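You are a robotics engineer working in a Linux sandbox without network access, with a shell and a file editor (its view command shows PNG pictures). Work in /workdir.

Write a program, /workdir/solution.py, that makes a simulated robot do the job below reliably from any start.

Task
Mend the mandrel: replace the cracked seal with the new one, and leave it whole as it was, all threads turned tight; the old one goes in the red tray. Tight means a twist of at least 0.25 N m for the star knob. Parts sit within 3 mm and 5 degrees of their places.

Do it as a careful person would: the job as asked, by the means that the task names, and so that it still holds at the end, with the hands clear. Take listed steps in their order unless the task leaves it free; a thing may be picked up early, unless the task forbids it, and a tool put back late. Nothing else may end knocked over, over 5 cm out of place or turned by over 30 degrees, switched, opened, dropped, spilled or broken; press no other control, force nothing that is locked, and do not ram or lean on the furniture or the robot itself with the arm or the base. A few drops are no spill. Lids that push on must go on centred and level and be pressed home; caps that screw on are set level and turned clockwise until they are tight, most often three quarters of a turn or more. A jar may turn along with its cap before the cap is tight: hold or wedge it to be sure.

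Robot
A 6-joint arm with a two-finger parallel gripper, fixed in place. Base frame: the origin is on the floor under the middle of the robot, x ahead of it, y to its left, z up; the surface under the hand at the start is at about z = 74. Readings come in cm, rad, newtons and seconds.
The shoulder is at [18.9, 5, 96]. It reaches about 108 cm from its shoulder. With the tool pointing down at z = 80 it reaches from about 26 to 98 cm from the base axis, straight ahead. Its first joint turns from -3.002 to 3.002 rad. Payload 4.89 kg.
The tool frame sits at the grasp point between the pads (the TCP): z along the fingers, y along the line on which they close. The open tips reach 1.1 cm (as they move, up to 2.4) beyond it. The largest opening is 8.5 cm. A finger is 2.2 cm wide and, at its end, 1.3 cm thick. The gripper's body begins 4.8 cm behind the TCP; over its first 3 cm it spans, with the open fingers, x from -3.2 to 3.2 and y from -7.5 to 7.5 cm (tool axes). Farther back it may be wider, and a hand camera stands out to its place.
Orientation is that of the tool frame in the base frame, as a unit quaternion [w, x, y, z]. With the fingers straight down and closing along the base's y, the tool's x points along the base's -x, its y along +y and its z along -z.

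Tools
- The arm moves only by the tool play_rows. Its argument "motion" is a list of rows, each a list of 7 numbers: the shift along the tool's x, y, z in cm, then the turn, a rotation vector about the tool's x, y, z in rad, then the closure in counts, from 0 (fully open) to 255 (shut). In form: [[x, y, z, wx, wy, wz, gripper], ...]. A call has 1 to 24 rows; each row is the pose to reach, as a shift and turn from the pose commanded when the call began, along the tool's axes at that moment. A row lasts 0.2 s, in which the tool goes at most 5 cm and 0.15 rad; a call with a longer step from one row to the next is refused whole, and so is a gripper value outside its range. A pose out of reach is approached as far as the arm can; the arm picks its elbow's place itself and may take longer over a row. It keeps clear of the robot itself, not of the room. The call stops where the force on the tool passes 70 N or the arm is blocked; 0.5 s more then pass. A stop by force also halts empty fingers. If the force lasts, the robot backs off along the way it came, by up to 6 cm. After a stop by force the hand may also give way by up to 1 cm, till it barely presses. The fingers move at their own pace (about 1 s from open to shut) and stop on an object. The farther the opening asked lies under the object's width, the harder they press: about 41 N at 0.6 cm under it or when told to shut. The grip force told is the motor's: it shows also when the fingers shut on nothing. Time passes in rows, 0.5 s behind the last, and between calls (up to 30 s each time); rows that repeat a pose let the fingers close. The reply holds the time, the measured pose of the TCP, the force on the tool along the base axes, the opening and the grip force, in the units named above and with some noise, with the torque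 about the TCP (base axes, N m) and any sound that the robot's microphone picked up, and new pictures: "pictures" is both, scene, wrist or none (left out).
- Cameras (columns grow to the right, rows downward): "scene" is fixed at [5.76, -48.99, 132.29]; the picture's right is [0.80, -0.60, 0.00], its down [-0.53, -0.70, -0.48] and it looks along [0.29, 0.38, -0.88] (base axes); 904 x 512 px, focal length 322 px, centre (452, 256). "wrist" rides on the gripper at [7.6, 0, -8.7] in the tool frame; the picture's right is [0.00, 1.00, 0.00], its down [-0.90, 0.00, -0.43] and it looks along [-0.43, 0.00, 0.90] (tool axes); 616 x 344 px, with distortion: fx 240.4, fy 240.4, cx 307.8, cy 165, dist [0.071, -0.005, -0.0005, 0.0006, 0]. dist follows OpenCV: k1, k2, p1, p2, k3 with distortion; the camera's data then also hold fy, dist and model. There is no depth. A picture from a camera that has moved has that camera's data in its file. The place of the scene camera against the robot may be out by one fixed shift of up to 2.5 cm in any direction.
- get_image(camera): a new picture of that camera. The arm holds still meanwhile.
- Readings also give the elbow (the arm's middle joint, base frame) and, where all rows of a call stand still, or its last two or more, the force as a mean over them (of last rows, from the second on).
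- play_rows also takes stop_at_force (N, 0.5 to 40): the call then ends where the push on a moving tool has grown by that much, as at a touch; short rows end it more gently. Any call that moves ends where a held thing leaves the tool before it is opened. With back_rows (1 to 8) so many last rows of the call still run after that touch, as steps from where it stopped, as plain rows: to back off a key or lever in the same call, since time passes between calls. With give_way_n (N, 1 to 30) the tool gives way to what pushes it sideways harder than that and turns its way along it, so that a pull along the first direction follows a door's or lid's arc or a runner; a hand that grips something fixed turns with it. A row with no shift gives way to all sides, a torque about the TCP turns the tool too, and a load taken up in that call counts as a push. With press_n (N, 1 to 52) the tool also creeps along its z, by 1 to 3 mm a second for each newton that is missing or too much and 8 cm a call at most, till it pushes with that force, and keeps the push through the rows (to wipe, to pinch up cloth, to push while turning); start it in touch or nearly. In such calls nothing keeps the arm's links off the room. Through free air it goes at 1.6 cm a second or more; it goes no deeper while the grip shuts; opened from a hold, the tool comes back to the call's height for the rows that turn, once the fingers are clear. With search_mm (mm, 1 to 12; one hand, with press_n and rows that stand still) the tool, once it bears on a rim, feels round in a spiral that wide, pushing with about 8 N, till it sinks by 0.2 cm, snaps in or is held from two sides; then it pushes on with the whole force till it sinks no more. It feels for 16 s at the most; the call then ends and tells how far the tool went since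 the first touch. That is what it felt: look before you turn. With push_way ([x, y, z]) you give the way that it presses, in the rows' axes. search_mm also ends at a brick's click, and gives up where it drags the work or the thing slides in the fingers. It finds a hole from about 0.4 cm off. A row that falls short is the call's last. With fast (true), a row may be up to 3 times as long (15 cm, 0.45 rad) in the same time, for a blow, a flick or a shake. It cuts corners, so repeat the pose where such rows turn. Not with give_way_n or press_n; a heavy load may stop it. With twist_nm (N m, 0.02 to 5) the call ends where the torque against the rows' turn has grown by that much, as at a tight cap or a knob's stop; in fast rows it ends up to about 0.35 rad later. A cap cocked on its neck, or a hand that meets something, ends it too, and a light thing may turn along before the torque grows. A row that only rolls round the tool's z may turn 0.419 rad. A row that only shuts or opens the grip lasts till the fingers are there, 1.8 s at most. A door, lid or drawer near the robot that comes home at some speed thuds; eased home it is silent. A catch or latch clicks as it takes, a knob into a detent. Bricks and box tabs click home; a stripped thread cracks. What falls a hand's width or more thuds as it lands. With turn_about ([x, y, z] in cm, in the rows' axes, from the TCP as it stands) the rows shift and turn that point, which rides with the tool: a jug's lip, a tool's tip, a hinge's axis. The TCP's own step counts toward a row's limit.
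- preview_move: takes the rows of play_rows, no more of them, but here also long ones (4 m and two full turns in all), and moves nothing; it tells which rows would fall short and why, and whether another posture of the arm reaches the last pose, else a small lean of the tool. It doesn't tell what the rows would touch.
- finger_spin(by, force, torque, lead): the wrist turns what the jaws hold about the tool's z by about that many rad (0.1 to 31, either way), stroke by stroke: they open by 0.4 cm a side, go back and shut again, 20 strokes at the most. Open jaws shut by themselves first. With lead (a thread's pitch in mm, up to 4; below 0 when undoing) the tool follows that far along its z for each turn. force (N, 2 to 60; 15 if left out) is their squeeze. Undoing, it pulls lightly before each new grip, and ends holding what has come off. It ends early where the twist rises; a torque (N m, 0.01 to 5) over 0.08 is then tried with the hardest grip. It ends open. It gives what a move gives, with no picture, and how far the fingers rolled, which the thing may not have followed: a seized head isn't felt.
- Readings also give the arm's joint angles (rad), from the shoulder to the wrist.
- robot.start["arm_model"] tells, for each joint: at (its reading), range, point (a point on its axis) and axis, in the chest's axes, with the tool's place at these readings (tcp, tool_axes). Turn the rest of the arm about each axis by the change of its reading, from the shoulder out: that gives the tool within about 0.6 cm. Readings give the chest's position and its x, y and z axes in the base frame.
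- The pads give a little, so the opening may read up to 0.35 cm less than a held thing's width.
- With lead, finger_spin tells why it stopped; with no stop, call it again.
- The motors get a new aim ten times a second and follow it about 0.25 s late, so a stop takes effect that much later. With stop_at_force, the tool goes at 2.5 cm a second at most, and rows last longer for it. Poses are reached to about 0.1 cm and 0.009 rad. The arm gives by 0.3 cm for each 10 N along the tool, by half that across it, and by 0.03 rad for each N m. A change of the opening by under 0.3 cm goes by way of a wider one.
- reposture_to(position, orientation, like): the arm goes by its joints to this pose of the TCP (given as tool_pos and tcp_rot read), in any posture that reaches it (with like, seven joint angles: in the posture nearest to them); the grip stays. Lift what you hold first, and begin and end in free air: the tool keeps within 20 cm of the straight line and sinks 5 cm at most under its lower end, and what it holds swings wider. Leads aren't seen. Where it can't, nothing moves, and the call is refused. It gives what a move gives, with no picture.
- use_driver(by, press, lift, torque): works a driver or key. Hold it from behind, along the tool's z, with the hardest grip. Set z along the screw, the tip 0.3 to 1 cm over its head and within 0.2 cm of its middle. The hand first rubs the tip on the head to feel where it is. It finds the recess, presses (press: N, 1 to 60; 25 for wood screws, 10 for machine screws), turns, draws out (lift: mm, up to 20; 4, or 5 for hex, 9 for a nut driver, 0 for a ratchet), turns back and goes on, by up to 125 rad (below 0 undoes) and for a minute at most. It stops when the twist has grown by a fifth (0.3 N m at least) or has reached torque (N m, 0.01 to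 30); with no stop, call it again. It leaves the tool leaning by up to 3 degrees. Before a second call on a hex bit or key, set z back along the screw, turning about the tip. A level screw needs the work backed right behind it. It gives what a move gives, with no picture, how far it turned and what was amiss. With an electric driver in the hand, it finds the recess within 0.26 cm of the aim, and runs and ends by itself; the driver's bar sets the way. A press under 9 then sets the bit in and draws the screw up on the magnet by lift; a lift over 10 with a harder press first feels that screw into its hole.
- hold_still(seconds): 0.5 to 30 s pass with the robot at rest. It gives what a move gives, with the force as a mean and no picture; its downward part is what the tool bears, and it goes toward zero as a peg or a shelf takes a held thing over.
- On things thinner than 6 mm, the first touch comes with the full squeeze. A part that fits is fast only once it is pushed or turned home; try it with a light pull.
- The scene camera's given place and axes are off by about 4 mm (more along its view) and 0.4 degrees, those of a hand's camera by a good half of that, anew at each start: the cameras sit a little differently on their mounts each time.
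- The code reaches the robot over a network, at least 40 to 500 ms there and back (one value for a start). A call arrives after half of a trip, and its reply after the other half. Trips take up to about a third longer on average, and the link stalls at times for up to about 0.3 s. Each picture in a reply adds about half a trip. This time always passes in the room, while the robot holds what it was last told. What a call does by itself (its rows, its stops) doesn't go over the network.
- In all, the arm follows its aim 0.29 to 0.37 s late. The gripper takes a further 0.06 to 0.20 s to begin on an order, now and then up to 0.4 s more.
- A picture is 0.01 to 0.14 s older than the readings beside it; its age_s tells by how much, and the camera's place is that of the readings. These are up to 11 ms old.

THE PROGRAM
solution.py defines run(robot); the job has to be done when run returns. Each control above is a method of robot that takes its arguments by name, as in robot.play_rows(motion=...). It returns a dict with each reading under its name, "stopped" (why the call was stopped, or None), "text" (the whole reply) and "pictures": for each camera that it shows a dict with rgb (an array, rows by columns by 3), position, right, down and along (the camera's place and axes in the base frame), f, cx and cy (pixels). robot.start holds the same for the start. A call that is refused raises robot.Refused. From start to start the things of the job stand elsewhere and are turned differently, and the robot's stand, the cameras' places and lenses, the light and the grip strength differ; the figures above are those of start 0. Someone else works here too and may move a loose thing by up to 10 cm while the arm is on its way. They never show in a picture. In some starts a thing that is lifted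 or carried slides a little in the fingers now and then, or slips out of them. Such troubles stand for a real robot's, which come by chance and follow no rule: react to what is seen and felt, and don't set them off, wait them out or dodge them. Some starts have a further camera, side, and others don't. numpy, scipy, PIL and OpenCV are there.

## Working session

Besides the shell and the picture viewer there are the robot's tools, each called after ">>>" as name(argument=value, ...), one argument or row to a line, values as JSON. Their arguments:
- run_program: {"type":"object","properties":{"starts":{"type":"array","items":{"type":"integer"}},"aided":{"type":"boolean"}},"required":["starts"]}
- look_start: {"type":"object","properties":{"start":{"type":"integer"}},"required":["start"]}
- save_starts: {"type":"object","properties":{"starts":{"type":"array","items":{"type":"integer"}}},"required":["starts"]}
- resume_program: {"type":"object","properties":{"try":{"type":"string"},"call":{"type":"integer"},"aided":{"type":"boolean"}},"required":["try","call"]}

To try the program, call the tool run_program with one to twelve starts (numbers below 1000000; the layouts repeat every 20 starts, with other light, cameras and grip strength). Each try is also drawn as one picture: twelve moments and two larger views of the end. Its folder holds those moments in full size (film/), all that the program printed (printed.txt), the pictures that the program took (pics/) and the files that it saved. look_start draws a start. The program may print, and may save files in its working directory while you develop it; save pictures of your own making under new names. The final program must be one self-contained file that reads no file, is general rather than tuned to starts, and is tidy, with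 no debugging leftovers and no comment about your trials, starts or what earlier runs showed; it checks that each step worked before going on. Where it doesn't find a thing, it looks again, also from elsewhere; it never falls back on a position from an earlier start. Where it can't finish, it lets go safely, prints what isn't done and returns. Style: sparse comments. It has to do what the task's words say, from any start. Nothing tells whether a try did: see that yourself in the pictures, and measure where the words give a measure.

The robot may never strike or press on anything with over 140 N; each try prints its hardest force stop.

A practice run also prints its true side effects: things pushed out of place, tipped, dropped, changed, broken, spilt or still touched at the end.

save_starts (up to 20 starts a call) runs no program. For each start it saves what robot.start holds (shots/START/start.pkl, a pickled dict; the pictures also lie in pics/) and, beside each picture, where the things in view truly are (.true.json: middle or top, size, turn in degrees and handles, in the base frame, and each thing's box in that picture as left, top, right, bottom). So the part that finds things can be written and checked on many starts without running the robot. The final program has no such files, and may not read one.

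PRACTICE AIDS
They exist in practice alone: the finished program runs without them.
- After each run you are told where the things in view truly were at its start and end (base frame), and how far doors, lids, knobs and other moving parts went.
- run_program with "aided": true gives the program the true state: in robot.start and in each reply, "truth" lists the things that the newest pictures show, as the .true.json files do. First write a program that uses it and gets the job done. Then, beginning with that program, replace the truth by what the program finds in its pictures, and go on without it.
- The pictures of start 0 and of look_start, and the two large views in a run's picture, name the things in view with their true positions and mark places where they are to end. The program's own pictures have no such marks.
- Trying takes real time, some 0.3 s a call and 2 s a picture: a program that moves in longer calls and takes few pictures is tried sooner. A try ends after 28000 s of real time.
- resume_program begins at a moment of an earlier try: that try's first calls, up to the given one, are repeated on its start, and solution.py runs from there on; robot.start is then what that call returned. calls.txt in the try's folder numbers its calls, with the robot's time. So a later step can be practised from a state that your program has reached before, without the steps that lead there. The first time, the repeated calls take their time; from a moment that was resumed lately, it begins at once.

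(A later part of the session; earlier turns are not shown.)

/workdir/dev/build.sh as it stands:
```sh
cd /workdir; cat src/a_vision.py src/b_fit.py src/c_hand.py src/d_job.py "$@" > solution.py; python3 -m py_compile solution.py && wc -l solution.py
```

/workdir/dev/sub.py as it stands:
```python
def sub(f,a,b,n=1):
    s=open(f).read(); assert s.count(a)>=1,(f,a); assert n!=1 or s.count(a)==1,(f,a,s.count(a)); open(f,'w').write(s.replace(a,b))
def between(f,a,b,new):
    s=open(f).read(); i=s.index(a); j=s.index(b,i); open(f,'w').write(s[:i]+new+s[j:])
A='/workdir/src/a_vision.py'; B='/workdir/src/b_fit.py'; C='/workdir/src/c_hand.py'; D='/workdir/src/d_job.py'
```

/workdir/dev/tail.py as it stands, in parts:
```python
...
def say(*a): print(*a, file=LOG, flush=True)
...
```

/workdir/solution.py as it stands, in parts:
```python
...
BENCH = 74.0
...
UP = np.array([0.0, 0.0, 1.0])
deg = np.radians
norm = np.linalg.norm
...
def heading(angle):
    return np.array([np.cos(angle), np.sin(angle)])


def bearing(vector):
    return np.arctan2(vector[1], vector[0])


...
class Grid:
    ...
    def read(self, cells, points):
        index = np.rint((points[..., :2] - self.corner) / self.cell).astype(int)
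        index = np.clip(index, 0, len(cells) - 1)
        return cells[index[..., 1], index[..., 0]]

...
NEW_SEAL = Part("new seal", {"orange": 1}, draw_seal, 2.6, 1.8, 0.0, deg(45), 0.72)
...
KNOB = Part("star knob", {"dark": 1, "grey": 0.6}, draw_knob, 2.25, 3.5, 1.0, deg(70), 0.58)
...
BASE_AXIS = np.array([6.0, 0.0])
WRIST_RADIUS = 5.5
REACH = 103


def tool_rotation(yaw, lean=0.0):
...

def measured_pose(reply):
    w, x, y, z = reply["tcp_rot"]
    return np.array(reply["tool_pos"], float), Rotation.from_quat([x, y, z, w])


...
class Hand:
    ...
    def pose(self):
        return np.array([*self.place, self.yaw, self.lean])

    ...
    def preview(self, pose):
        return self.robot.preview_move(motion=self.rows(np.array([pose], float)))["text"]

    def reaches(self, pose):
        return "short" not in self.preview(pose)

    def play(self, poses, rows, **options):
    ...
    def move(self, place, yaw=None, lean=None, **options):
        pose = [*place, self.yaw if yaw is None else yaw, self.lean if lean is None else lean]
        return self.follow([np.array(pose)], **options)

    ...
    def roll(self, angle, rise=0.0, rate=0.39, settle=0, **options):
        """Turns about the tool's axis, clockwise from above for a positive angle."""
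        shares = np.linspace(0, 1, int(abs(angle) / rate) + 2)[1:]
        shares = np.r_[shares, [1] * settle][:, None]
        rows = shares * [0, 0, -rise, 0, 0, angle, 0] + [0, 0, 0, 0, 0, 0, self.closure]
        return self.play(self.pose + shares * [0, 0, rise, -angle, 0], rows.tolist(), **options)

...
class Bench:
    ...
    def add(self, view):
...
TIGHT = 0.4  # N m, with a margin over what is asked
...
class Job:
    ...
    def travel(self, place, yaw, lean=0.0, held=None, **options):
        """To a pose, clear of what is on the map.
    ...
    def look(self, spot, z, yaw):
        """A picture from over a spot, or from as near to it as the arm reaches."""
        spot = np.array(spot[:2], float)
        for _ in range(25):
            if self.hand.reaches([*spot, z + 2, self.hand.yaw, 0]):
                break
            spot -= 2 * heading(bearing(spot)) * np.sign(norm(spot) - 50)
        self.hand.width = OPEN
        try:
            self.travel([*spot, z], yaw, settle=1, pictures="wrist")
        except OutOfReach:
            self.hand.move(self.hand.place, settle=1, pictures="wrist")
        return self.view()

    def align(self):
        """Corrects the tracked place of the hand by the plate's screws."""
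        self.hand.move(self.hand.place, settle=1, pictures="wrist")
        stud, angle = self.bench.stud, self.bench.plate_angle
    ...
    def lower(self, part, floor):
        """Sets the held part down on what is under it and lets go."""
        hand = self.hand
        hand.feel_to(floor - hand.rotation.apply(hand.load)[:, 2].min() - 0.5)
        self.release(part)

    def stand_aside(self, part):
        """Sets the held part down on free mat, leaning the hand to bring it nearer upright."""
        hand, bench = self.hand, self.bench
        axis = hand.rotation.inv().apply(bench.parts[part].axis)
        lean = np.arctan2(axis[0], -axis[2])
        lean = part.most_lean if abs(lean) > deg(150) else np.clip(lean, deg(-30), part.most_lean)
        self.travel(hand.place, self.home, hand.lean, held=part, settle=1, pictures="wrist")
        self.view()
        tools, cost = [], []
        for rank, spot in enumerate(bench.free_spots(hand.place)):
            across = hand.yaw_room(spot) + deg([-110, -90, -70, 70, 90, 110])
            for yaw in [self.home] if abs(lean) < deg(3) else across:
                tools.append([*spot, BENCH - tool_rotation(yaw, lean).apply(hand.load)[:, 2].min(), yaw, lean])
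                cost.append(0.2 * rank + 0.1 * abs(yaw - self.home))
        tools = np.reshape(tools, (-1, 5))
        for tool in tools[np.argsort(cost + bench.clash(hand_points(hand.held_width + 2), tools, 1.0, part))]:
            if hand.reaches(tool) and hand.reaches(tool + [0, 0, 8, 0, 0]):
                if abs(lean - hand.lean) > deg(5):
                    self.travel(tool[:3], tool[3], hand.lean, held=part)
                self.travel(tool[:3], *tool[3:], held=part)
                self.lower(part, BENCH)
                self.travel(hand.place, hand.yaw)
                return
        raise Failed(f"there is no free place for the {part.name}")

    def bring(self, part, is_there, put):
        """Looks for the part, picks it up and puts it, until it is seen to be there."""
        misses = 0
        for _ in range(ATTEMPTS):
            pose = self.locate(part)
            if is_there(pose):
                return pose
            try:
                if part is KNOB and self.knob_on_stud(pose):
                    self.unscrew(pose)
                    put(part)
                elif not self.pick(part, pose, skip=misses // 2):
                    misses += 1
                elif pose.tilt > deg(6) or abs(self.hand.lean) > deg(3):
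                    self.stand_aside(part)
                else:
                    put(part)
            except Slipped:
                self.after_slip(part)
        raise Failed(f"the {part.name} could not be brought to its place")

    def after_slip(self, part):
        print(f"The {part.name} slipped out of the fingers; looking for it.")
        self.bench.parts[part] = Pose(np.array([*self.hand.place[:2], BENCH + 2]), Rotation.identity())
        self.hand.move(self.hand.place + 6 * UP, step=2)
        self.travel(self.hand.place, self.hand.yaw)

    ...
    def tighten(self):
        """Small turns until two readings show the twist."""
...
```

```bash
cd /workdir && python3 - <<'E'
exec(open('/workdir/dev/sub.py').read())
between(D,"    def tighten(self):","    # ------------------------------------------------------------ the steps",'''    def tighten(self):
        """Small turns until two readings show the twist."""
        twists = [0.0]
        for _ in range(12):
            self.hand.roll(0.035, settle=2)
            twists.append(self.hand.reply["ft_torque"][2])
            if sorted(twists)[-2] >= TIGHT:
                print(f"The star knob took a twist of {max(twists):.2f} N m.")
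                return True
        return False

''')
E
sh dev/build.sh; md5sum solution.py; tail -22 solution.py
```

```text
1190 solution.py
fe6235b9a27c0013eb9beaef2fbe79f6  solution.py
        hand.fingers(max(hand.reply["grip_width"], 6.8))
        hand.move([*hand.place[:2], max(hand.place[2], BENCH + 24)], step=2)


def run(robot):
    job = Job(robot)
    steps = [
        ("find the mandrel", job.find_mandrel),
        ("take the star knob off", job.take_knob_off),
        ("put the cracked seal in the red tray", job.discard_old_seal),
        ("fit the new seal", job.fit_new_seal),
        ("screw the star knob on tight", job.put_knob_back),
        ("check that the cracked seal is still in the tray", job.discard_old_seal),
        ("check the mandrel", job.check_mandrel),
    ]
    for i, (_, step) in enumerate(steps):
        try:
            step()
        except Exception as error:
            print(f"Stopped: {error}. Not done: {'; '.join(name for name, _ in steps[i:])}.")
            break
    job.let_go()
```

>>> run_program(
  starts=[200,201,202,203,204,205,206,207,208,209,210,211],
)

```text
start 200: the program ran to its end; ended at 908 s after 309 calls; force stops 0; side effects: none; picture: runs/028_start200/film.png
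truly, at the start (base frame, cm): new seal middle [53.7, -58.7, 74.9], turned -89.0 degrees; star knob middle [35.0, -51.0, 80.9], turned 180.0 degrees; cracked seal middle [35.0, -51.0, 78.3], turned 180.0 degrees; red tray top [12.3, -51.7, 74.4], turned -151.0 degrees; tray middle [12.3, -51.7, 75.7], turned -151.0 degrees; ball valve lever middle [0.6, -86.5, 78.8], turned to 0.0 degrees (shut 90.0, open 0.0)
truly, at the end (base frame, cm): new seal middle [35.0, -51.0, 78.3], turned -92.0 degrees; star knob middle [35.0, -51.0, 80.9], turned -114.0 degrees; cracked seal middle [12.3, -52.0, 75.3], turned -151.0 degrees; red tray top [12.3, -51.7, 74.4], turned -151.0 degrees; tray middle [12.3, -51.7, 75.7], turned -151.0 degrees; leaflet middle [54.2, -75.8, 87.3], turned 174.0 degrees
truly, parts that move: ball valve lever turns from 90 (shut) to 0 (open) degrees: 0 at the start, 0 to 0 on the way, 0 at the end
The star knob took a twist of 0.78 N m.

start 201: the program ran to its end; ended at 735 s after 290 calls; force stops 0; side effects: none; picture: runs/028_start201/film.png
truly, at the start (base frame, cm): new seal middle [39.4, -73.6, 74.9], turned -117.0 degrees; star knob middle [35.0, -56.0, 80.9], turned -180.0 degrees; cracked seal middle [35.0, -56.0, 78.3], turned -180.0 degrees; red tray top [14.2, -67.0, 74.4], turned -179.0 degrees
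truly, at the end (base frame, cm): new seal middle [34.9, -56.0, 78.3], turned -117.0 degrees; star knob middle [35.0, -56.0, 80.9], turned 101.0 degrees; cracked seal middle [14.3, -67.0, 75.3], turned 180.0 degrees; red tray top [14.2, -67.0, 74.4], turned -179.0 degrees; tray middle [14.2, -67.0, 75.7], turned -179.0 degrees; leaflet middle [51.7, -92.6, 87.3], turned -177.0 degrees
truly, parts that move: ball valve lever turns from 90 (shut) to 0 (open) degrees: 0 at the start, 0 to 0 on the way, 0 at the end
The star knob took a twist of 0.93 N m.

start 202: the program ran to its end; ended at 705 s after 284 calls; force stops 0; side effects: none; picture: runs/028_start202/film.png
truly, at the start (base frame, cm): new seal middle [48.7, -56.4, 74.9], turned 89.0 degrees; star knob middle [45.0, -46.0, 80.9], turned -180.0 degrees; cracked seal middle [45.0, -46.0, 78.3], turned -180.0 degrees; red tray top [27.5, -42.0, 74.4], turned 156.0 degrees; tray middle [27.5, -42.0, 75.7], turned 156.0 degrees
truly, at the end (base frame, cm): new seal middle [45.0, -46.0, 78.3], turned 43.0 degrees; star knob middle [45.0, -46.0, 80.9], turned 31.0 degrees; cracked seal middle [27.6, -42.1, 75.3], turned 157.0 degrees; red tray top [27.5, -42.0, 74.4], turned 156.0 degrees; tray middle [27.5, -42.0, 75.7], turned 156.0 degrees; leaflet middle [76.7, -64.2, 87.3], turned -175.0 degrees
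truly, parts that move: ball valve lever turns from 90 (shut) to 0 (open) degrees: 0 at the start, 0 to 0 on the way, 0 at the end
The star knob took a twist of 0.54 N m.

start 203: the program ran to its end; ended at 746 s after 304 calls; force stops 0; side effects: none; picture: runs/028_start203/film.png
truly, at the start (base frame, cm): new seal middle [52.0, -54.8, 74.9], turned 129.0 degrees; star knob middle [40.0, -46.0, 80.9], turned 180.0 degrees; cracked seal middle [40.0, -46.0, 78.3], turned 180.0 degrees; red tray top [22.2, -47.5, 74.4], turned 162.0 degrees; tray middle [22.2, -47.5, 75.7], turned 162.0 degrees; ball valve lever middle [5.6, -81.5, 78.8], turned to 0.0 degrees (shut 90.0, open 0.0); ball valve middle [7.0, -81.0, 76.2], turned -160.0 degrees; brass coupling middle [-6.0, -79.0, 75.4], turned 150.0 degrees
truly, at the end (base frame, cm): new seal middle [39.9, -46.0, 78.3], turned 134.0 degrees; star knob middle [40.0, -46.0, 80.9], turned 68.0 degrees; cracked seal middle [22.0, -47.8, 75.3], turned 162.0 degrees; red tray top [22.2, -47.5, 74.4], turned 162.0 degrees; tray middle [22.2, -47.5, 75.7], turned 162.0 degrees; leaflet middle [64.5, -74.7, 87.3], turned 169.0 degrees
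truly, parts that move: ball valve lever turns from 90 (shut) to 0 (open) degrees: 0 at the start, 0 to 0 on the way, 0 at the end
The star knob took a twist of 0.72 N m.

start 204: the program ran to its end; ended at 717 s after 287 calls; force stops 0; side effects: none; picture: runs/028_start204/film.png
truly, at the start (base frame, cm): new seal middle [59.1, -49.7, 74.9], turned 83.0 degrees; star knob middle [45.0, -51.0, 80.9], turned 180.0 degrees; cracked seal middle [45.0, -51.0, 78.3], turned 180.0 degrees; red tray top [26.8, -45.5, 74.4], turned 148.0 degrees; brass coupling middle [-1.0, -84.0, 75.4], turned 150.0 degrees; ball valve lever middle [10.6, -86.5, 78.8], turned to 0.0 degrees (shut 90.0, open 0.0); tray middle [26.8, -45.5, 75.7], turned 148.0 degrees; ball valve middle [12.0, -86.0, 76.2], turned -160.0 degrees
truly, at the end (base frame, cm): new seal middle [45.0, -51.0, 78.3], turned 79.0 degrees; star knob middle [45.0, -51.0, 80.9], turned 104.0 degrees; cracked seal middle [27.1, -45.6, 75.3], turned 148.0 degrees; red tray top [26.8, -45.5, 74.4], turned 148.0 degrees; tray middle [26.8, -45.5, 75.7], turned 148.0 degrees; leaflet middle [57.5, -86.8, 87.3], turned 173.0 degrees
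truly, parts that move: ball valve lever turns from 90 (shut) to 0 (open) degrees: 0 at the start, 0 to 0 on the way, 0 at the end
The star knob took a twist of 0.70 N m.

start 205: the program ran to its end; ended at 700 s after 286 calls; force stops 0; side effects: none; picture: runs/028_start205/film.png
truly, at the start (base frame, cm): new seal middle [63.2, -54.0, 74.9], turned 85.0 degrees; star knob middle [50.0, -51.0, 80.9], turned -180.0 degrees; cracked seal middle [50.0, -51.0, 78.3], turned -180.0 degrees; red tray top [32.1, -41.5, 74.4], turned -164.0 degrees; tray middle [32.1, -41.5, 75.7], turned -164.0 degrees
truly, at the end (base frame, cm): new seal middle [50.0, -51.0, 78.3], turned 85.0 degrees; star knob middle [50.0, -51.0, 80.9], turned 30.0 degrees; cracked seal middle [32.2, -41.3, 75.3], turned -157.0 degrees; red tray top [32.1, -41.5, 74.4], turned -164.0 degrees; tray middle [32.1, -41.5, 75.7], turned -164.0 degrees; leaflet middle [71.2, -80.9, 87.3], turned -175.0 degrees
The star knob took a twist of 0.61 N m.

start 206: the program ran to its end; ended at 800 s after 329 calls; force stops 0; side effects: none; picture: runs/028_start206/film.png
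truly, at the start (base frame, cm): new seal middle [71.9, -64.9, 74.9], turned -151.0 degrees; star knob middle [50.0, -51.0, 80.9], turned -180.0 degrees; cracked seal middle [50.0, -51.0, 78.3], turned -180.0 degrees; red tray top [31.4, -64.5, 74.4], turned -157.0 degrees; tray middle [31.4, -64.5, 75.7], turned -157.0 degrees
truly, at the end (base frame, cm): new seal middle [50.0, -51.0, 78.3], turned -169.0 degrees; star knob middle [50.0, -51.0, 80.9], turned 30.0 degrees; cracked seal middle [31.6, -64.6, 75.3], turned -157.0 degrees; red tray top [31.4, -64.6, 74.4], turned -157.0 degrees; tray middle [31.4, -64.6, 75.7], turned -157.0 degrees; leaflet middle [73.5, -83.7, 87.3], turned 176.0 degrees
truly, parts that move: ball valve lever turns from 90 (shut) to 0 (open) degrees: 0 at the start, 0 to 0 on the way, 0 at the end
The star knob took a twist of 0.57 N m.

start 207: the program ran to its end; ended at 728 s after 292 calls; force stops 0; side effects: none; picture: runs/028_start207/film.png
truly, at the start (base frame, cm): new seal middle [58.6, -64.8, 74.9], turned 119.0 degrees; star knob middle [40.0, -56.0, 80.9], turned -180.0 degrees; cracked seal middle [40.0, -56.0, 78.3], turned -180.0 degrees; red tray top [21.3, -62.3, 74.4], turned 169.0 degrees
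truly, at the end (base frame, cm): new seal middle [40.0, -56.0, 78.3], turned 121.0 degrees; star knob middle [40.0, -56.0, 80.9], turned -152.0 degrees; cracked seal middle [21.6, -61.9, 75.3], turned 164.0 degrees; red tray top [21.3, -62.3, 74.4], turned 169.0 degrees; tray middle [21.3, -62.3, 75.7], turned 169.0 degrees; leaflet middle [59.0, -85.3, 87.3], turned 173.0 degrees
truly, parts that move: ball valve lever turns from 90 (shut) to 0 (open) degrees: 0 at the start, 0 to 0 on the way, 0 at the end
The star knob took a twist of 0.49 N m.

start 208: the program ran to its end; ended at 705 s after 286 calls; force stops 0; side effects: none; picture: runs/028_start208/film.png
truly, at the start (base frame, cm): new seal middle [61.4, -49.7, 74.9], turned 6.0 degrees; star knob middle [50.0, -51.0, 80.9], turned -180.0 degrees; cracked seal middle [50.0, -51.0, 78.3], turned -180.0 degrees; red tray top [34.6, -49.5, 74.4], turned 176.0 degrees; tray middle [34.6, -49.5, 75.7], turned 176.0 degrees
truly, at the end (base frame, cm): new seal middle [50.0, -51.0, 78.3], turned 34.0 degrees; star knob middle [50.0, -51.0, 80.9], turned 46.0 degrees; cracked seal middle [34.9, -49.5, 75.3], turned 176.0 degrees; red tray top [34.6, -49.6, 74.4], turned 176.0 degrees; tray middle [34.6, -49.6, 75.7], turned 176.0 degrees; leaflet middle [62.5, -88.5, 87.3], turned 177.0 degrees
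truly, parts that move: ball valve lever turns from 90 (shut) to 0 (open) degrees: 0 at the start, 0 to 0 on the way, 0 at the end
The star knob took a twist of 0.60 N m.

start 209: the program ran to its end; ended at 791 s after 293 calls; force stops 0; side effects: none; picture: runs/028_start209/film.png
truly, at the start (base frame, cm): new seal middle [53.9, -57.4, 74.9], turned -86.0 degrees; star knob middle [35.0, -51.0, 80.9], turned -180.0 degrees; cracked seal middle [35.0, -51.0, 78.3], turned -180.0 degrees; red tray top [17.7, -54.7, 74.4], turned -162.0 degrees; tray middle [17.7, -54.7, 75.7], turned -162.0 degrees
truly, at the end (base frame, cm): new seal middle [35.0, -51.0, 78.3], turned -79.0 degrees; star knob middle [35.0, -51.0, 80.9], turned -138.0 degrees; cracked seal middle [17.8, -54.6, 75.3], turned -156.0 degrees; red tray top [17.7, -54.7, 74.4], turned -162.0 degrees; tray middle [17.7, -54.7, 75.7], turned -162.0 degrees; leaflet middle [51.1, -88.6, 87.3], turned -176.0 degrees
truly, parts that move: ball valve lever turns from 90 (shut) to 0 (open) degrees: 0 at the start, 0 to 0 on the way, 0 at the end
The star knob took a twist of 0.82 N m.

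start 210: the program ran to its end; ended at 762 s after 290 calls; force stops 0; side effects: none; picture: runs/028_start210/film.png
truly, at the start (base frame, cm): new seal middle [35.6, -32.8, 74.9], turned 123.0 degrees; star knob middle [45.0, -46.0, 80.9], turned 180.0 degrees; cracked seal middle [45.0, -46.0, 78.3], turned 180.0 degrees; red tray top [23.4, -52.8, 74.4], turned 172.0 degrees
truly, at the end (base frame, cm): new seal middle [45.0, -46.1, 78.3], turned 124.0 degrees; star knob middle [45.0, -46.0, 80.9], turned 29.0 degrees; cracked seal middle [23.5, -52.8, 75.3], turned 172.0 degrees; red tray top [23.4, -52.8, 74.4], turned 172.0 degrees; tray middle [23.4, -52.8, 75.7], turned 172.0 degrees; leaflet middle [72.7, -63.6, 87.3], turned -162.0 degrees
truly, parts that move: ball valve lever turns from 90 (shut) to 0 (open) degrees: 0 at the start, 0 to 0 on the way, 0 at the end
The star knob took a twist of 0.63 N m.

start 211: the program ran to its end; ended at 722 s after 293 calls; force stops 0; side effects: none; picture: runs/028_start211/film.png
truly, at the start (base frame, cm): new seal middle [55.7, -62.7, 74.9], turned 122.0 degrees; star knob middle [40.0, -56.0, 80.9], turned -180.0 degrees; cracked seal middle [40.0, -56.0, 78.3], turned -180.0 degrees; red tray top [20.7, -55.6, 74.4], turned -152.0 degrees; tray middle [20.7, -55.6, 75.7], turned -152.0 degrees
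truly, at the end (base frame, cm): new seal middle [40.0, -56.0, 78.3], turned 122.0 degrees; star knob middle [40.0, -56.0, 80.9], turned -76.0 degrees; cracked seal middle [20.8, -55.7, 75.3], turned -153.0 degrees; red tray top [20.6, -55.6, 74.4], turned -152.0 degrees; tray middle [20.6, -55.6, 75.7], turned -152.0 degrees; leaflet middle [52.6, -90.6, 87.3], turned 174.0 degrees
truly, parts that move: ball valve lever turns from 90 (shut) to 0 (open) degrees: 0 at the start, 0 to 0 on the way, 0 at the end
The star knob took a twist of 0.57 N m.
```

View /workdir/runs/028_start206/film.png

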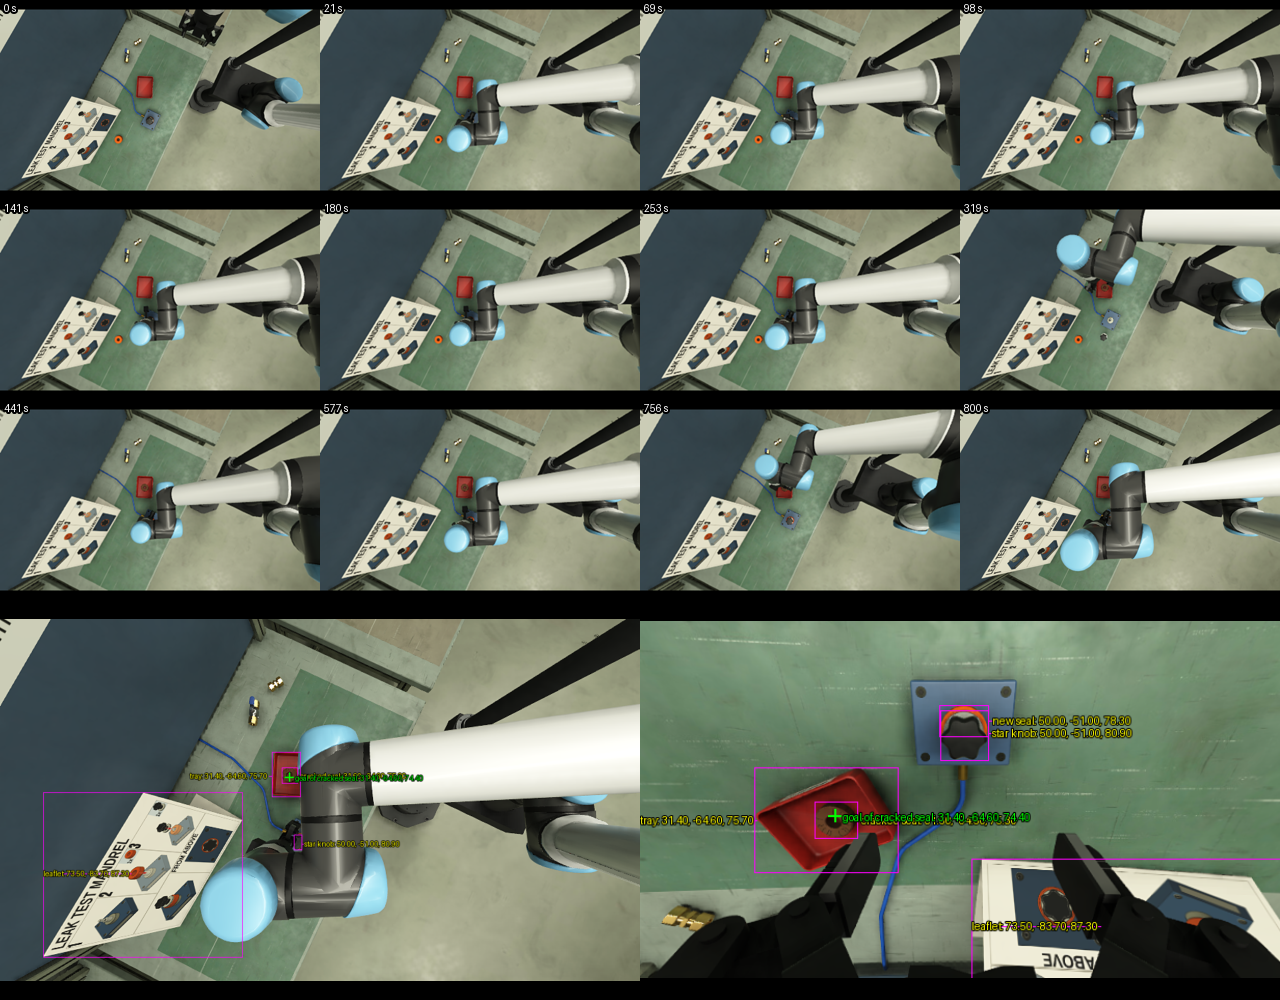

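>>> run_program(
  starts=[212,213,214,215,216,217,218,219,48320,7561,930412,26646],
)

```text
start 212: the program ran to its end; ended at 690 s after 287 calls; force stops 0; side effects: none; picture: runs/029_start212/film.png
truly, at the start (base frame, cm): new seal middle [38.3, -46.3, 74.9], turned -38.0 degrees; star knob middle [30.0, -56.0, 80.9], turned 180.0 degrees; cracked seal middle [30.0, -56.0, 78.3], turned 180.0 degrees; red tray top [6.6, -62.9, 74.4], turned -164.0 degrees
truly, at the end (base frame, cm): new seal middle [30.0, -56.0, 78.3], turned -37.0 degrees; star knob middle [30.0, -56.0, 80.9], turned 27.0 degrees; cracked seal middle [6.8, -63.1, 75.3], turned -164.0 degrees; red tray top [6.6, -62.9, 74.4], turned -164.0 degrees; tray middle [6.6, -62.9, 75.7], turned -164.0 degrees; leaflet middle [48.4, -84.1, 87.3], turned -177.0 degrees
truly, parts that move: ball valve lever turns from 90 (shut) to 0 (open) degrees: 0 at the start, 0 to 0 on the way, 0 at the end
The star knob took a twist of 0.80 N m.

start 213: the program ran to its end; ended at 759 s after 291 calls; force stops 0; side effects: none; picture: runs/029_start213/film.png
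truly, at the start (base frame, cm): new seal middle [43.3, -67.0, 74.9], turned -49.0 degrees; star knob middle [35.0, -56.0, 80.9], turned -180.0 degrees; cracked seal middle [35.0, -56.0, 78.3], turned -180.0 degrees; red tray top [19.2, -48.4, 74.4], turned 160.0 degrees; tray middle [19.2, -48.4, 75.7], turned 160.0 degrees
truly, at the end (base frame, cm): new seal middle [34.9, -56.0, 78.3], turned -51.0 degrees; star knob middle [35.0, -56.0, 80.9], turned -152.0 degrees; cracked seal middle [19.3, -48.4, 75.3], turned 161.0 degrees; red tray top [19.2, -48.4, 74.4], turned 160.0 degrees; tray middle [19.2, -48.4, 75.7], turned 160.0 degrees; leaflet middle [60.8, -84.9, 87.3], turned -178.0 degrees
The star knob took a twist of 0.76 N m.

start 214: the program ran to its end; ended at 695 s after 289 calls; force stops 0; side effects: none; picture: runs/029_start214/film.png
truly, at the start (base frame, cm): new seal middle [74.1, -55.4, 74.9], turned -154.0 degrees; star knob middle [50.0, -61.0, 80.9], turned -180.0 degrees; cracked seal middle [50.0, -61.0, 78.3], turned -180.0 degrees; red tray top [30.0, -65.9, 74.4], turned -168.0 degrees; tray middle [30.0, -65.9, 75.7], turned -168.0 degrees
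truly, at the end (base frame, cm): new seal middle [50.0, -61.0, 78.3], turned -147.0 degrees; star knob middle [50.0, -61.0, 80.9], turned 104.0 degrees; cracked seal middle [29.8, -65.8, 75.3], turned -169.0 degrees; red tray top [30.0, -65.9, 74.4], turned -168.0 degrees; tray middle [30.0, -65.9, 75.7], turned -168.0 degrees; leaflet middle [64.6, -93.4, 87.3], turned -174.0 degrees
truly, parts that move: ball valve lever turns from 90 (shut) to 0 (open) degrees: 0 at the start, 0 to 0 on the way, 0 at the end
The star knob took a twist of 0.53 N m.

start 215: the program ran to its end; ended at 710 s after 290 calls; force stops 0; side effects: none; picture: runs/029_start215/film.png
truly, at the start (base frame, cm): new seal middle [68.9, -37.7, 74.9], turned -142.0 degrees; star knob middle [50.0, -46.0, 80.9], turned -180.0 degrees; cracked seal middle [50.0, -46.0, 78.3], turned -180.0 degrees; red tray top [32.6, -56.9, 74.4], turned 176.0 degrees; tray middle [32.6, -56.9, 75.7], turned 176.0 degrees
truly, at the end (base frame, cm): new seal middle [50.0, -46.0, 78.3], turned -143.0 degrees; star knob middle [50.0, -46.0, 80.9], turned 28.0 degrees; cracked seal middle [32.6, -56.8, 75.3], turned 177.0 degrees; red tray top [32.6, -56.9, 74.4], turned 176.0 degrees; tray middle [32.6, -56.9, 75.7], turned 176.0 degrees; leaflet middle [81.0, -68.0, 87.3], turned 167.0 degrees
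truly, parts that move: ball valve lever turns from 90 (shut) to 0 (open) degrees: 0 at the start, 0 to 0 on the way, 0 at the end
The star knob took a twist of 0.55 N m.

start 216: the program ran to its end; ended at 865 s after 333 calls; force stops 0; side effects: none; picture: runs/029_start216/film.png
truly, at the start (base frame, cm): new seal middle [51.7, -50.8, 74.9], turned 173.0 degrees; star knob middle [40.0, -51.0, 80.9], turned -180.0 degrees; cracked seal middle [40.0, -51.0, 78.3], turned -180.0 degrees; red tray top [17.6, -55.8, 74.4], turned 141.0 degrees; tray middle [17.6, -55.8, 75.7], turned 141.0 degrees
truly, at the end (base frame, cm): new seal middle [40.1, -51.0, 78.3], turned 93.0 degrees; star knob middle [40.0, -51.0, 80.9], turned -148.0 degrees; cracked seal middle [17.7, -55.9, 75.3], turned 141.0 degrees; red tray top [17.6, -55.8, 74.4], turned 141.0 degrees; tray middle [17.6, -55.8, 75.7], turned 141.0 degrees; leaflet middle [63.3, -69.3, 87.3], turned 178.0 degrees
truly, parts that move: ball valve lever turns from 90 (shut) to 0 (open) degrees: 0 at the start, 0 to 0 on the way, 0 at the end
The new seal slipped out of the fingers; looking for it.
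The star knob took a twist of 0.55 N m.

start 217: the program ran to its end; ended at 827 s after 296 calls; force stops 0; side effects: none; picture: runs/029_start217/film.png
truly, at the start (base frame, cm): new seal middle [55.9, -42.1, 74.9], turned 31.0 degrees; star knob middle [40.0, -46.0, 80.9], turned 180.0 degrees; cracked seal middle [40.0, -46.0, 78.3], turned 180.0 degrees; red tray top [24.6, -38.8, 74.4], turned 174.0 degrees; ball valve lever middle [5.6, -81.5, 78.8], turned to 0.0 degrees (shut 90.0, open 0.0); ball valve middle [7.0, -81.0, 76.2], turned -160.0 degrees; brass coupling middle [-6.0, -79.0, 75.4], turned 150.0 degrees; tray middle [24.6, -38.8, 75.7], turned 174.0 degrees
truly, at the end (base frame, cm): new seal middle [40.0, -46.0, 78.3], turned 32.0 degrees; star knob middle [40.0, -46.0, 80.9], turned -155.0 degrees; cracked seal middle [24.9, -38.6, 75.3], turned 174.0 degrees; red tray top [24.6, -38.8, 74.4], turned 174.0 degrees; tray middle [24.6, -38.8, 75.7], turned 174.0 degrees; leaflet middle [69.0, -62.8, 87.3], turned -180.0 degrees
truly, parts that move: ball valve lever turns from 90 (shut) to 0 (open) degrees: 0 at the start, 0 to 0 on the way, 0 at the end
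The star knob took a twist of 1.05 N m.

start 218: the program ran to its end; ended at 738 s after 292 calls; force stops 0; side effects: none; picture: runs/029_start218/film.png
truly, at the start (base frame, cm): new seal middle [54.3, -63.9, 74.9], turned -52.0 degrees; star knob middle [40.0, -56.0, 80.9], turned 180.0 degrees; cracked seal middle [40.0, -56.0, 78.3], turned 180.0 degrees; red tray top [17.2, -64.9, 74.4], turned 164.0 degrees
truly, at the end (base frame, cm): new seal middle [40.0, -56.0, 78.3], turned -53.0 degrees; star knob middle [40.0, -56.0, 80.9], turned 84.0 degrees; cracked seal middle [17.2, -65.0, 75.3], turned 164.0 degrees; red tray top [17.2, -64.9, 74.4], turned 164.0 degrees; tray middle [17.2, -64.9, 75.7], turned 164.0 degrees; leaflet middle [62.5, -86.0, 87.3], turned -179.0 degrees
truly, parts that move: ball valve lever turns from 90 (shut) to 0 (open) degrees: 0 at the start, 0 to 0 on the way, 0 at the end
The star knob took a twist of 0.83 N m.

start 219: the program ran to its end; ended at 695 s after 287 calls; force stops 0; side effects: none; picture: runs/029_start219/film.png
truly, at the start (base frame, cm): new seal middle [46.6, -54.3, 74.9], turned -145.0 degrees; star knob middle [35.0, -51.0, 80.9], turned -180.0 degrees; cracked seal middle [35.0, -51.0, 78.3], turned -180.0 degrees; red tray top [12.6, -52.7, 74.4], turned 152.0 degrees; tray middle [12.6, -52.7, 75.7], turned 152.0 degrees
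truly, at the end (base frame, cm): new seal middle [35.0, -51.0, 78.3], turned -145.0 degrees; star knob middle [35.0, -51.0, 80.9], turned 44.0 degrees; cracked seal middle [12.3, -53.1, 75.3], turned 151.0 degrees; red tray top [12.6, -52.7, 74.4], turned 152.0 degrees; tray middle [12.6, -52.7, 75.7], turned 152.0 degrees; leaflet middle [51.3, -82.7, 87.3], turned -177.0 degrees
truly, parts that move: ball valve lever turns from 90 (shut) to 0 (open) degrees: 0 at the start, 0 to 0 on the way, 0 at the end
The star knob took a twist of 0.71 N m.

start 48320: the program ran to its end; ended at 789 s after 294 calls; force stops 0; side effects: none; picture: runs/029_start48320/film.png
truly, at the start (base frame, cm): new seal middle [53.7, -58.7, 74.9], turned -89.0 degrees; star knob middle [35.0, -51.0, 80.9], turned -180.0 degrees; cracked seal middle [35.0, -51.0, 78.3], turned -180.0 degrees; red tray top [12.3, -51.7, 74.4], turned -151.0 degrees; tray middle [12.3, -51.7, 75.7], turned -151.0 degrees
truly, at the end (base frame, cm): new seal middle [34.9, -51.0, 78.3], turned -89.0 degrees; star knob middle [35.0, -51.0, 80.9], turned -156.0 degrees; cracked seal middle [12.2, -51.5, 75.3], turned -151.0 degrees; red tray top [12.3, -51.7, 74.4], turned -151.0 degrees; tray middle [12.3, -51.7, 75.7], turned -151.0 degrees; leaflet middle [54.2, -75.8, 87.3], turned 174.0 degrees
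truly, parts that move: ball valve lever turns from 90 (shut) to 0 (open) degrees: 0 at the start, 0 to 0 on the way, 0 at the end
The star knob took a twist of 0.72 N m.

start 7561: the program ran to its end; ended at 729 s after 288 calls; force stops 0; side effects: none; picture: runs/029_start7561/film.png
truly, at the start (base frame, cm): new seal middle [39.4, -73.6, 74.9], turned -117.0 degrees; star knob middle [35.0, -56.0, 80.9], turned -180.0 degrees; cracked seal middle [35.0, -56.0, 78.3], turned -180.0 degrees; red tray top [14.2, -67.0, 74.4], turned -179.0 degrees
truly, at the end (base frame, cm): new seal middle [35.0, -56.0, 78.3], turned -118.0 degrees; star knob middle [35.0, -56.0, 80.9], turned 89.0 degrees; cracked seal middle [14.2, -66.9, 75.3], turned -179.0 degrees; red tray top [14.2, -67.0, 74.4], turned -179.0 degrees; tray middle [14.2, -67.0, 75.7], turned -179.0 degrees; leaflet middle [51.7, -92.6, 87.3], turned -177.0 degrees
truly, parts that move: ball valve lever turns from 90 (shut) to 0 (open) degrees: 0 at the start, 0 to 0 on the way, 0 at the end
The star knob took a twist of 0.65 N m.

start 930412: the program ran to its end; ended at 802 s after 327 calls; force stops 0; side effects: none; picture: runs/029_start930412/film.png
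truly, at the start (base frame, cm): new seal middle [38.3, -46.3, 74.9], turned -38.0 degrees; star knob middle [30.0, -56.0, 80.9], turned -180.0 degrees; cracked seal middle [30.0, -56.0, 78.3], turned -180.0 degrees; red tray top [6.6, -62.9, 74.4], turned -164.0 degrees; tray middle [6.6, -62.9, 75.7], turned -164.0 degrees
truly, at the end (base frame, cm): new seal middle [30.0, -56.0, 78.3], turned -37.0 degrees; star knob middle [30.0, -56.0, 80.9], turned -142.0 degrees; cracked seal middle [6.3, -62.3, 75.3], turned -157.0 degrees; red tray top [6.6, -62.9, 74.4], turned -164.0 degrees; tray middle [6.6, -62.9, 75.7], turned -164.0 degrees; leaflet middle [48.5, -84.1, 87.3], turned -177.0 degrees
truly, parts that move: ball valve lever turns from 90 (shut) to 0 (open) degrees: 0 at the start, 0 to 0 on the way, 0 at the end
The cracked seal slipped out of the fingers; looking for it.
The star knob took a twist of 0.92 N m.

start 26646: the program ran to its end; ended at 365 s after 157 calls; force stops 0; side effects: none; picture: runs/029_start26646/film.png
truly, at the start (base frame, cm): new seal middle [71.9, -64.9, 74.9], turned -151.0 degrees; star knob middle [50.0, -51.0, 80.9], turned -180.0 degrees; cracked seal middle [50.0, -51.0, 78.3], turned -180.0 degrees
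truly, at the end (base frame, cm): new seal middle [71.9, -64.9, 74.9], turned -151.0 degrees; star knob middle [62.6, -49.9, 75.7], turned 61.0 degrees; cracked seal middle [31.4, -64.7, 75.3], turned -157.0 degrees; red tray top [31.3, -64.6, 74.4], turned -157.0 degrees; leaflet middle [73.5, -83.7, 87.3], turned 176.0 degrees; tray middle [31.3, -64.6, 75.7], turned -157.0 degrees
truly, parts that move: ball valve lever turns from 90 (shut) to 0 (open) degrees: 0 at the start, 0 to 0 on the way, 0 at the end
Stopped: a place is out of reach. Not done: fit the new seal; screw the star knob on tight; check that the cracked seal is still in the tray; check the mandrel.
```

```bash
cd /workdir && cp solution.py dev/clean_v1.py && sh dev/build.sh dev/tail.py
```

```text
1243 solution.py
```

>>> run_program(
  starts=[26646],
  aided=true,
)

```text
start 26646: the program ran to its end; ended at 372 s after 155 calls; force stops 0; side effects: none; picture: runs/030_start26646/film.png
truly, at the start (base frame, cm): new seal middle [71.9, -64.9, 74.9], turned -151.0 degrees; star knob middle [50.0, -51.0, 80.9], turned -180.0 degrees; cracked seal middle [50.0, -51.0, 78.3], turned -180.0 degrees
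truly, at the end (base frame, cm): new seal middle [71.9, -64.9, 74.9], turned -151.0 degrees; star knob middle [62.5, -49.9, 75.7], turned 60.0 degrees; cracked seal middle [31.3, -64.4, 75.3], turned -157.0 degrees; red tray top [31.3, -64.6, 74.4], turned -157.0 degrees; leaflet middle [73.5, -83.7, 87.3], turned 176.0 degrees; tray middle [31.3, -64.6, 75.7], turned -157.0 degrees
truly, parts that move: ball valve lever turns from 90 (shut) to 0 (open) degrees: 0 at the start, 0 to 0 on the way, 0 at the end
Stopped: a place is out of reach. Not done: fit the new seal; screw the star knob on tight; check that the cracked seal is still in the tray; check the mandrel.
```

```bash
cd /workdir && d=$(ls -d runs/*_start26646 | tail -1); echo $d; grep free_spots $d/log.txt | cut -c1-200; tail -32 $d/log.txt | cut -c1-330
```

```text
runs/030_start26646
  # free_spots [ 50.04 -50.98  85.82] -> [[ 62.57 -49.94], [ 37.32 -49.44], [ 31.57 -51.19], [ 45.57 -60.69]] cpu 0.2
118 bring.put_in_tray.travel t 292.0 p [41.65, -56.97, 81.87] yaw 100 lean -0 F [-0.7, 0.5, 1.1] Mz 0.0 w 5.21
119 bring.put_in_tray.travel t 295.4 p [31.47, -64.47, 81.65] yaw 113 lean -0 F [-0.01, 0.35, -0.62] Mz 0.02 w 5.21
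120 lower.feel_to.move t 299.6 p [31.3, -64.56, 78.98] yaw 113 lean -0 F [-0.3, 0.4, 0.1] Mz 0.02 w 5.21
121 lower.feel_to.move t 303.1 p [31.33, -64.46, 76.76] yaw 113 lean -0 F [0.4, -0.3, 0.2] Mz -0.01 w 5.21 stopped in row 13: the force on the tool changed by as much as was asked; the commanded pose now lies on the row's line, as far along as the tool got
122 release.fingers.roll t 304.6 p [31.33, -64.46, 76.76] yaw 113 lean -0 F [-0.22, 0.04, 0.04] Mz 0.01 w 6.68
123 release.feel_to.move t 306.0 p [31.3, -64.28, 78.02] yaw 113 lean -0 F [0.1, 0.0, -0.2] Mz -0.02 w 6.68
124 lower.release.move t 307.4 p [31.43, -64.35, 83.01] yaw 113 lean 0 F [0.1, 0.3, 0.3] Mz 0.03 w 6.68
  # put_in_tray cracked seal <[31.3, -64.4, 75.3] tilt 0 yaw -157.0> -> None cpu 0.7
126 overviews.look.travel t 310.5 p [31.67, -64.48, 95.97] yaw 90 lean -0 F [0.14, 0.05, 0.12] Mz 0.01 w 8.47
128 inspect.look.travel t 315.2 p [31.13, -64.26, 86.95] yaw 5 lean -0 F [-0.03, -0.04, -0.31] Mz 0.0 w 8.47
130 inspect.look.travel t 319.4 p [31.19, -64.34, 87.05] yaw 94 lean 0 F [0.9, 0.6, 0.6] Mz -0.01 w 8.47
131 inspect.look.travel t 323.0 p [31.24, -64.35, 87.04] yaw 175 lean 0 F [-0.2, -0.13, 0.09] Mz 0.01 w 8.47
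133 inspect.look.travel t 327.6 p [31.19, -64.02, 86.96] yaw 90 lean 0 F [0.08, -0.04, 0.06] Mz 0.01 w 8.47
  # fit_pose cracked seal <[31.3, -64.4, 75.3] tilt 0 yaw -157.0> [ 31.38 -64.37  76.5 ] [ 50.07 -50.94] -> Pose [ 31.39 -64.47  75.53] tilt 0 spin -1 match 0.93 misfit 0.25 cpu 1.9
  # inspect cracked seal <[31.3, -64.4, 75.3] tilt 0 yaw -157.0> [ 31.22 -64.29] 0.72 -> Pose [ 31.39 -64.47  75.53] tilt 0 spin -1 match 0.93 misfit 0.25 cpu 3.5
135 overviews.look.travel t 332.7 p [31.27, -64.61, 95.83] yaw 90 lean 0 F [-0.19, 0.38, 0.35] Mz 0.02 w 8.47
137 locate_tray.look.travel t 335.1 p [31.57, -67.81, 95.8] yaw 90 lean 0 F [0.1, -0.51, -0.13] Mz -0.02 w 8.47
  # in_tray Pose [ 31.39 -64.47  75.53] tilt 0 spin -1 match 0.93 misfit 0.25 -> True cpu 0.9
139 overviews.look.travel t 338.9 p [49.7, -50.67, 95.96] yaw 90 lean 0 F [0.36, 0.26, 0.04] Mz -0.01 w 8.47
141 overviews.look.travel t 343.1 p [50.11, -51.03, 104.01] yaw 150 lean -0 F [-0.18, 0.01, 0.14] Mz 0.01 w 8.47
143 inspect.look.travel t 349.6 p [70.64, -64.43, 87.02] yaw 5 lean -0 F [0.26, 0.32, 0.31] Mz -0.02 w 8.47
145 inspect.look.travel t 353.7 p [70.43, -64.34, 87.16] yaw 94 lean -0 F [0.9, -0.4, 0.6] Mz -0.01 w 8.47
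146 inspect.look.travel t 357.2 p [70.4, -64.18, 87.03] yaw 175 lean -0 F [-0.03, 0.46, 0.12] Mz -0.01 w 8.47
148 inspect.look.travel t 361.9 p [70.47, -64.29, 87.2] yaw 90 lean -0 F [-0.3, 0.06, -0.03] Mz -0.04 w 8.47
  # fit_pose new seal <[71.9, -64.9, 74.9] tilt 0 yaw -151.0> [ 71.77 -64.64  76.5 ] [ 50.07 -50.94] -> Pose [ 71.85 -64.85  75.02] tilt 0 spin 1 match 0.93 misfit 0.20 cpu 1.6
  # inspect new seal <[71.9, -64.9, 74.9] tilt 0 yaw -151.0> [ 70.45 -64.14] 0.72 -> Pose [ 71.85 -64.85  74.9 ] tilt 0 spin 1 match 0.93 misfit 0.20 cpu 3.2
149 ['<genexpr>', 'reaches', 'preview'] would fall short: row 1 (row 1: joint 3 at its end (1 is at the shoulder); short by 1.2 cm and 0.0 rad; no cle
150 ['<genexpr>', 'reaches', 'preview'] would fall short: row 1 (row 1: joint 3 at its end (1 is at the shoulder); short by 1.2 cm and 0.07 rad; no cl
151 ['<genexpr>', 'reaches', 'preview'] would fall short: row 1 (row 1: joint 3 at its end (1 is at the shoulder); short by 1.2 cm and 0.07 rad; no cl
153 bring.pick.travel t 368.2 p [71.57, -64.62, 83.03] yaw 63 lean -0 F [-0.1, 0.4, -0.1] Mz 0.0 w 6.48 out of reach, approached as far as the arm can: row 6 (row 6: joint 3 at its end (1 is at the shoulder); short by 0.6 cm and 0.052 rad)
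154 let_go.fingers.roll t 370.0 p [71.58, -64.62, 83.02] yaw 63 lean -0 F [-0.01, 0.08, 0.01] Mz 0.0 w 6.79
155 _run_code.let_go.move t 371.4 p [71.35, -64.37, 86.61] yaw 63 lean -0 F [1.2, 0.1, 0.0] Mz 0.02 w 6.79 out of reach, approached as far as the arm can: row 3 (row 3: joint 3 at its end (1 is at the shoulder); short by 1.9 cm and 0.0 rad)
```

```bash
cd /workdir && python3 - <<'E'
exec(open('/workdir/dev/sub.py').read())
sub(C,'''    def reaches(self, pose):
        return "short" not in self.preview(pose)
''','''    def reaches(self, pose, spare=1.5):
        outward = heading(bearing(pose[:2] - BASE_AXIS))
        return "short" not in self.preview([*(pose[:2] + spare * outward), *pose[2:]])
''')
sub(C,'''def measured_pose(reply):''','''def drawn_in(place):
    """The nearest place at which the hand can turn and rise freely."""
    arm = place[:2] - BASE_AXIS
    return np.array([*(BASE_AXIS + arm * min(1, EASY_REACH / norm(arm))), place[2]])


def measured_pose(reply):''')
sub(C,"REACH = 103\n","REACH = 103\nEASY_REACH = 84\n")
sub(D,"self.travel(hand.place, self.home, hand.lean, held=part, settle=1","self.travel(drawn_in(hand.place), self.home, hand.lean, held=part, settle=1")
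sub(D,"self.travel(self.hand.place, self.hand.yaw)","self.travel(drawn_in(self.hand.place), self.hand.yaw)")
sub(D,'''            except Slipped:
                self.after_slip(part)
''','''            except OutOfReach:
                misses += 1
                if self.hand.held_width:
                    self.lower(part, BENCH)
            except Slipped:
                self.after_slip(part)
''')
sub(D,"self.hand.reaches([*spot, z + 2, self.hand.yaw, 0])","self.hand.reaches([*spot, z, self.hand.yaw, 0])")
sub(D,"""        hand.move([*hand.place[:2], max(hand.place[2], BENCH + 24)], step=2)""","""        hand.move(hand.place + 6 * UP, step=2)
        hand.move(drawn_in(np.array([*hand.place[:2], max(hand.place[2], BENCH + 24)])), step=2)""")
E
cat > dev/far.py <<'E'

# ======== development: parts put far out
rng = np.random.default_rng()
def put_far(self, part, angle):
    hand = self.hand
    def put(part):
        for r in np.arange(rng.uniform(92, 102), 80, -1):
            spot = BASE_AXIS + r * heading(angle); yaw = angle + np.pi
            if 'short' not in hand.preview([*spot, 80, yaw, deg(-32)]): break
        self.travel(hand.place + 3 * UP, yaw, deg(-32), held=part)
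        self.travel([*spot, 79.5], yaw, deg(-32), held=part); self.lower(part, BENCH)
        self.travel(drawn_in(hand.place), hand.yaw); say('  # !! OWN FAR', part.name, r); DONE.add(part)
        raise StopIteration
    try: self.bring(part, lambda pose: False, put)
    except StopIteration: pass
DONE = set()
_fit_new = Job.fit_new_seal
def fit_new_seal(self):
    y = self.bench.stud[1]
    put_far(self, NEW_SEAL, np.arcsin((y - rng.uniform(6, 10)) / 97)); _fit_new(self)
    put_far(self, KNOB, np.arcsin((y - rng.uniform(2, 8)) / 97))
Job.fit_new_seal = fit_new_seal
E
sh dev/build.sh dev/tail.py dev/far.py; cp solution.py dev/far_full.py; sh dev/build.sh dev/tail.py
```

```text
1278 solution.py
1256 solution.py
```

>>> run_program(
  starts=[26646,226,246,266],
  aided=true,
)

```text
start 26646: the program ran to its end; ended at 814 s after 332 calls; force stops 0; side effects: none; picture: runs/031_start26646/film.png
truly, at the start (base frame, cm): new seal middle [71.9, -64.9, 74.9], turned -151.0 degrees; star knob middle [50.0, -51.0, 80.9], turned -180.0 degrees; cracked seal middle [50.0, -51.0, 78.3], turned -180.0 degrees
truly, at the end (base frame, cm): new seal middle [50.0, -51.0, 78.3], turned 169.0 degrees; star knob middle [50.0, -51.0, 80.9], turned 29.0 degrees; cracked seal middle [31.4, -64.5, 75.3], turned -157.0 degrees; red tray top [31.4, -64.6, 74.4], turned -157.0 degrees; tray middle [31.4, -64.6, 75.7], turned -157.0 degrees; leaflet middle [73.5, -83.7, 87.3], turned 176.0 degrees
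truly, parts that move: ball valve lever turns from 90 (shut) to 0 (open) degrees: 0 at the start, 0 to 0 on the way, 0 at the end
The star knob took a twist of 0.71 N m.

start 226: the program ran to its end; ended at 858 s after 355 calls; force stops 0; side effects: none; picture: runs/031_start226/film.png
truly, at the start (base frame, cm): new seal middle [71.9, -64.9, 74.9], turned -151.0 degrees; star knob middle [50.0, -51.0, 80.9], turned -180.0 degrees; cracked seal middle [50.0, -51.0, 78.3], turned -180.0 degrees; red tray top [31.4, -64.5, 74.4], turned -157.0 degrees; tray middle [31.4, -64.5, 75.7], turned -157.0 degrees
truly, at the end (base frame, cm): new seal middle [50.1, -51.0, 78.3], turned 176.0 degrees; star knob middle [50.0, -51.0, 80.9], turned -138.0 degrees; cracked seal middle [31.5, -64.7, 75.3], turned -157.0 degrees; red tray top [31.4, -64.5, 74.4], turned -157.0 degrees; tray middle [31.4, -64.5, 75.7], turned -157.0 degrees; leaflet middle [73.5, -83.7, 87.3], turned 176.0 degrees
truly, parts that move: ball valve lever turns from 90 (shut) to 0 (open) degrees: 0 at the start, 0 to 0 on the way, 0 at the end
The star knob took a twist of 0.50 N m.

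start 246: the program ran to its end; ended at 1041 s after 380 calls; force stops 0; side effects: none; picture: runs/031_start246/film.png
truly, at the start (base frame, cm): new seal middle [71.9, -64.9, 74.9], turned -151.0 degrees; star knob middle [50.0, -51.0, 80.9], turned -180.0 degrees; cracked seal middle [50.0, -51.0, 78.3], turned -180.0 degrees; red tray top [31.4, -64.5, 74.4], turned -157.0 degrees; tray middle [31.4, -64.5, 75.7], turned -157.0 degrees
truly, at the end (base frame, cm): new seal middle [50.0, -51.0, 78.3], turned 177.0 degrees; star knob middle [50.0, -51.0, 80.9], turned -140.0 degrees; cracked seal middle [31.2, -64.6, 75.3], turned -156.0 degrees; red tray top [31.4, -64.5, 74.4], turned -157.0 degrees; tray middle [31.4, -64.5, 75.7], turned -157.0 degrees; leaflet middle [73.5, -83.7, 87.3], turned 176.0 degrees
truly, parts that move: ball valve lever turns from 90 (shut) to 0 (open) degrees: 0 at the start, 0 to 0 on the way, 0 at the end
The star knob slipped out of the fingers; looking for it.
The star knob took a twist of 0.61 N m.

start 266: the program ran to its end; ended at 803 s after 351 calls; force stops 0; side effects: none; picture: runs/031_start266/film.png
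truly, at the start (base frame, cm): new seal middle [71.8, -64.9, 74.9], turned -151.0 degrees; star knob middle [50.0, -51.0, 80.9], turned 180.0 degrees; cracked seal middle [50.0, -51.0, 78.3], turned 180.0 degrees
truly, at the end (base frame, cm): new seal middle [49.9, -51.0, 78.3], turned 174.0 degrees; star knob middle [50.0, -51.0, 80.9], turned 135.0 degrees; cracked seal middle [31.3, -64.6, 75.3], turned -152.0 degrees; red tray top [31.3, -64.5, 74.4], turned -157.0 degrees; tray middle [31.3, -64.5, 75.7], turned -157.0 degrees; leaflet middle [73.5, -83.7, 87.3], turned 176.0 degrees
truly, parts that move: ball valve lever turns from 90 (shut) to 0 (open) degrees: 0 at the start, 0 to 0 on the way, 0 at the end
The star knob took a twist of 0.44 N m.
```

```bash
cd /workdir && cp dev/far_full.py solution.py
```

```text
(no output)
```

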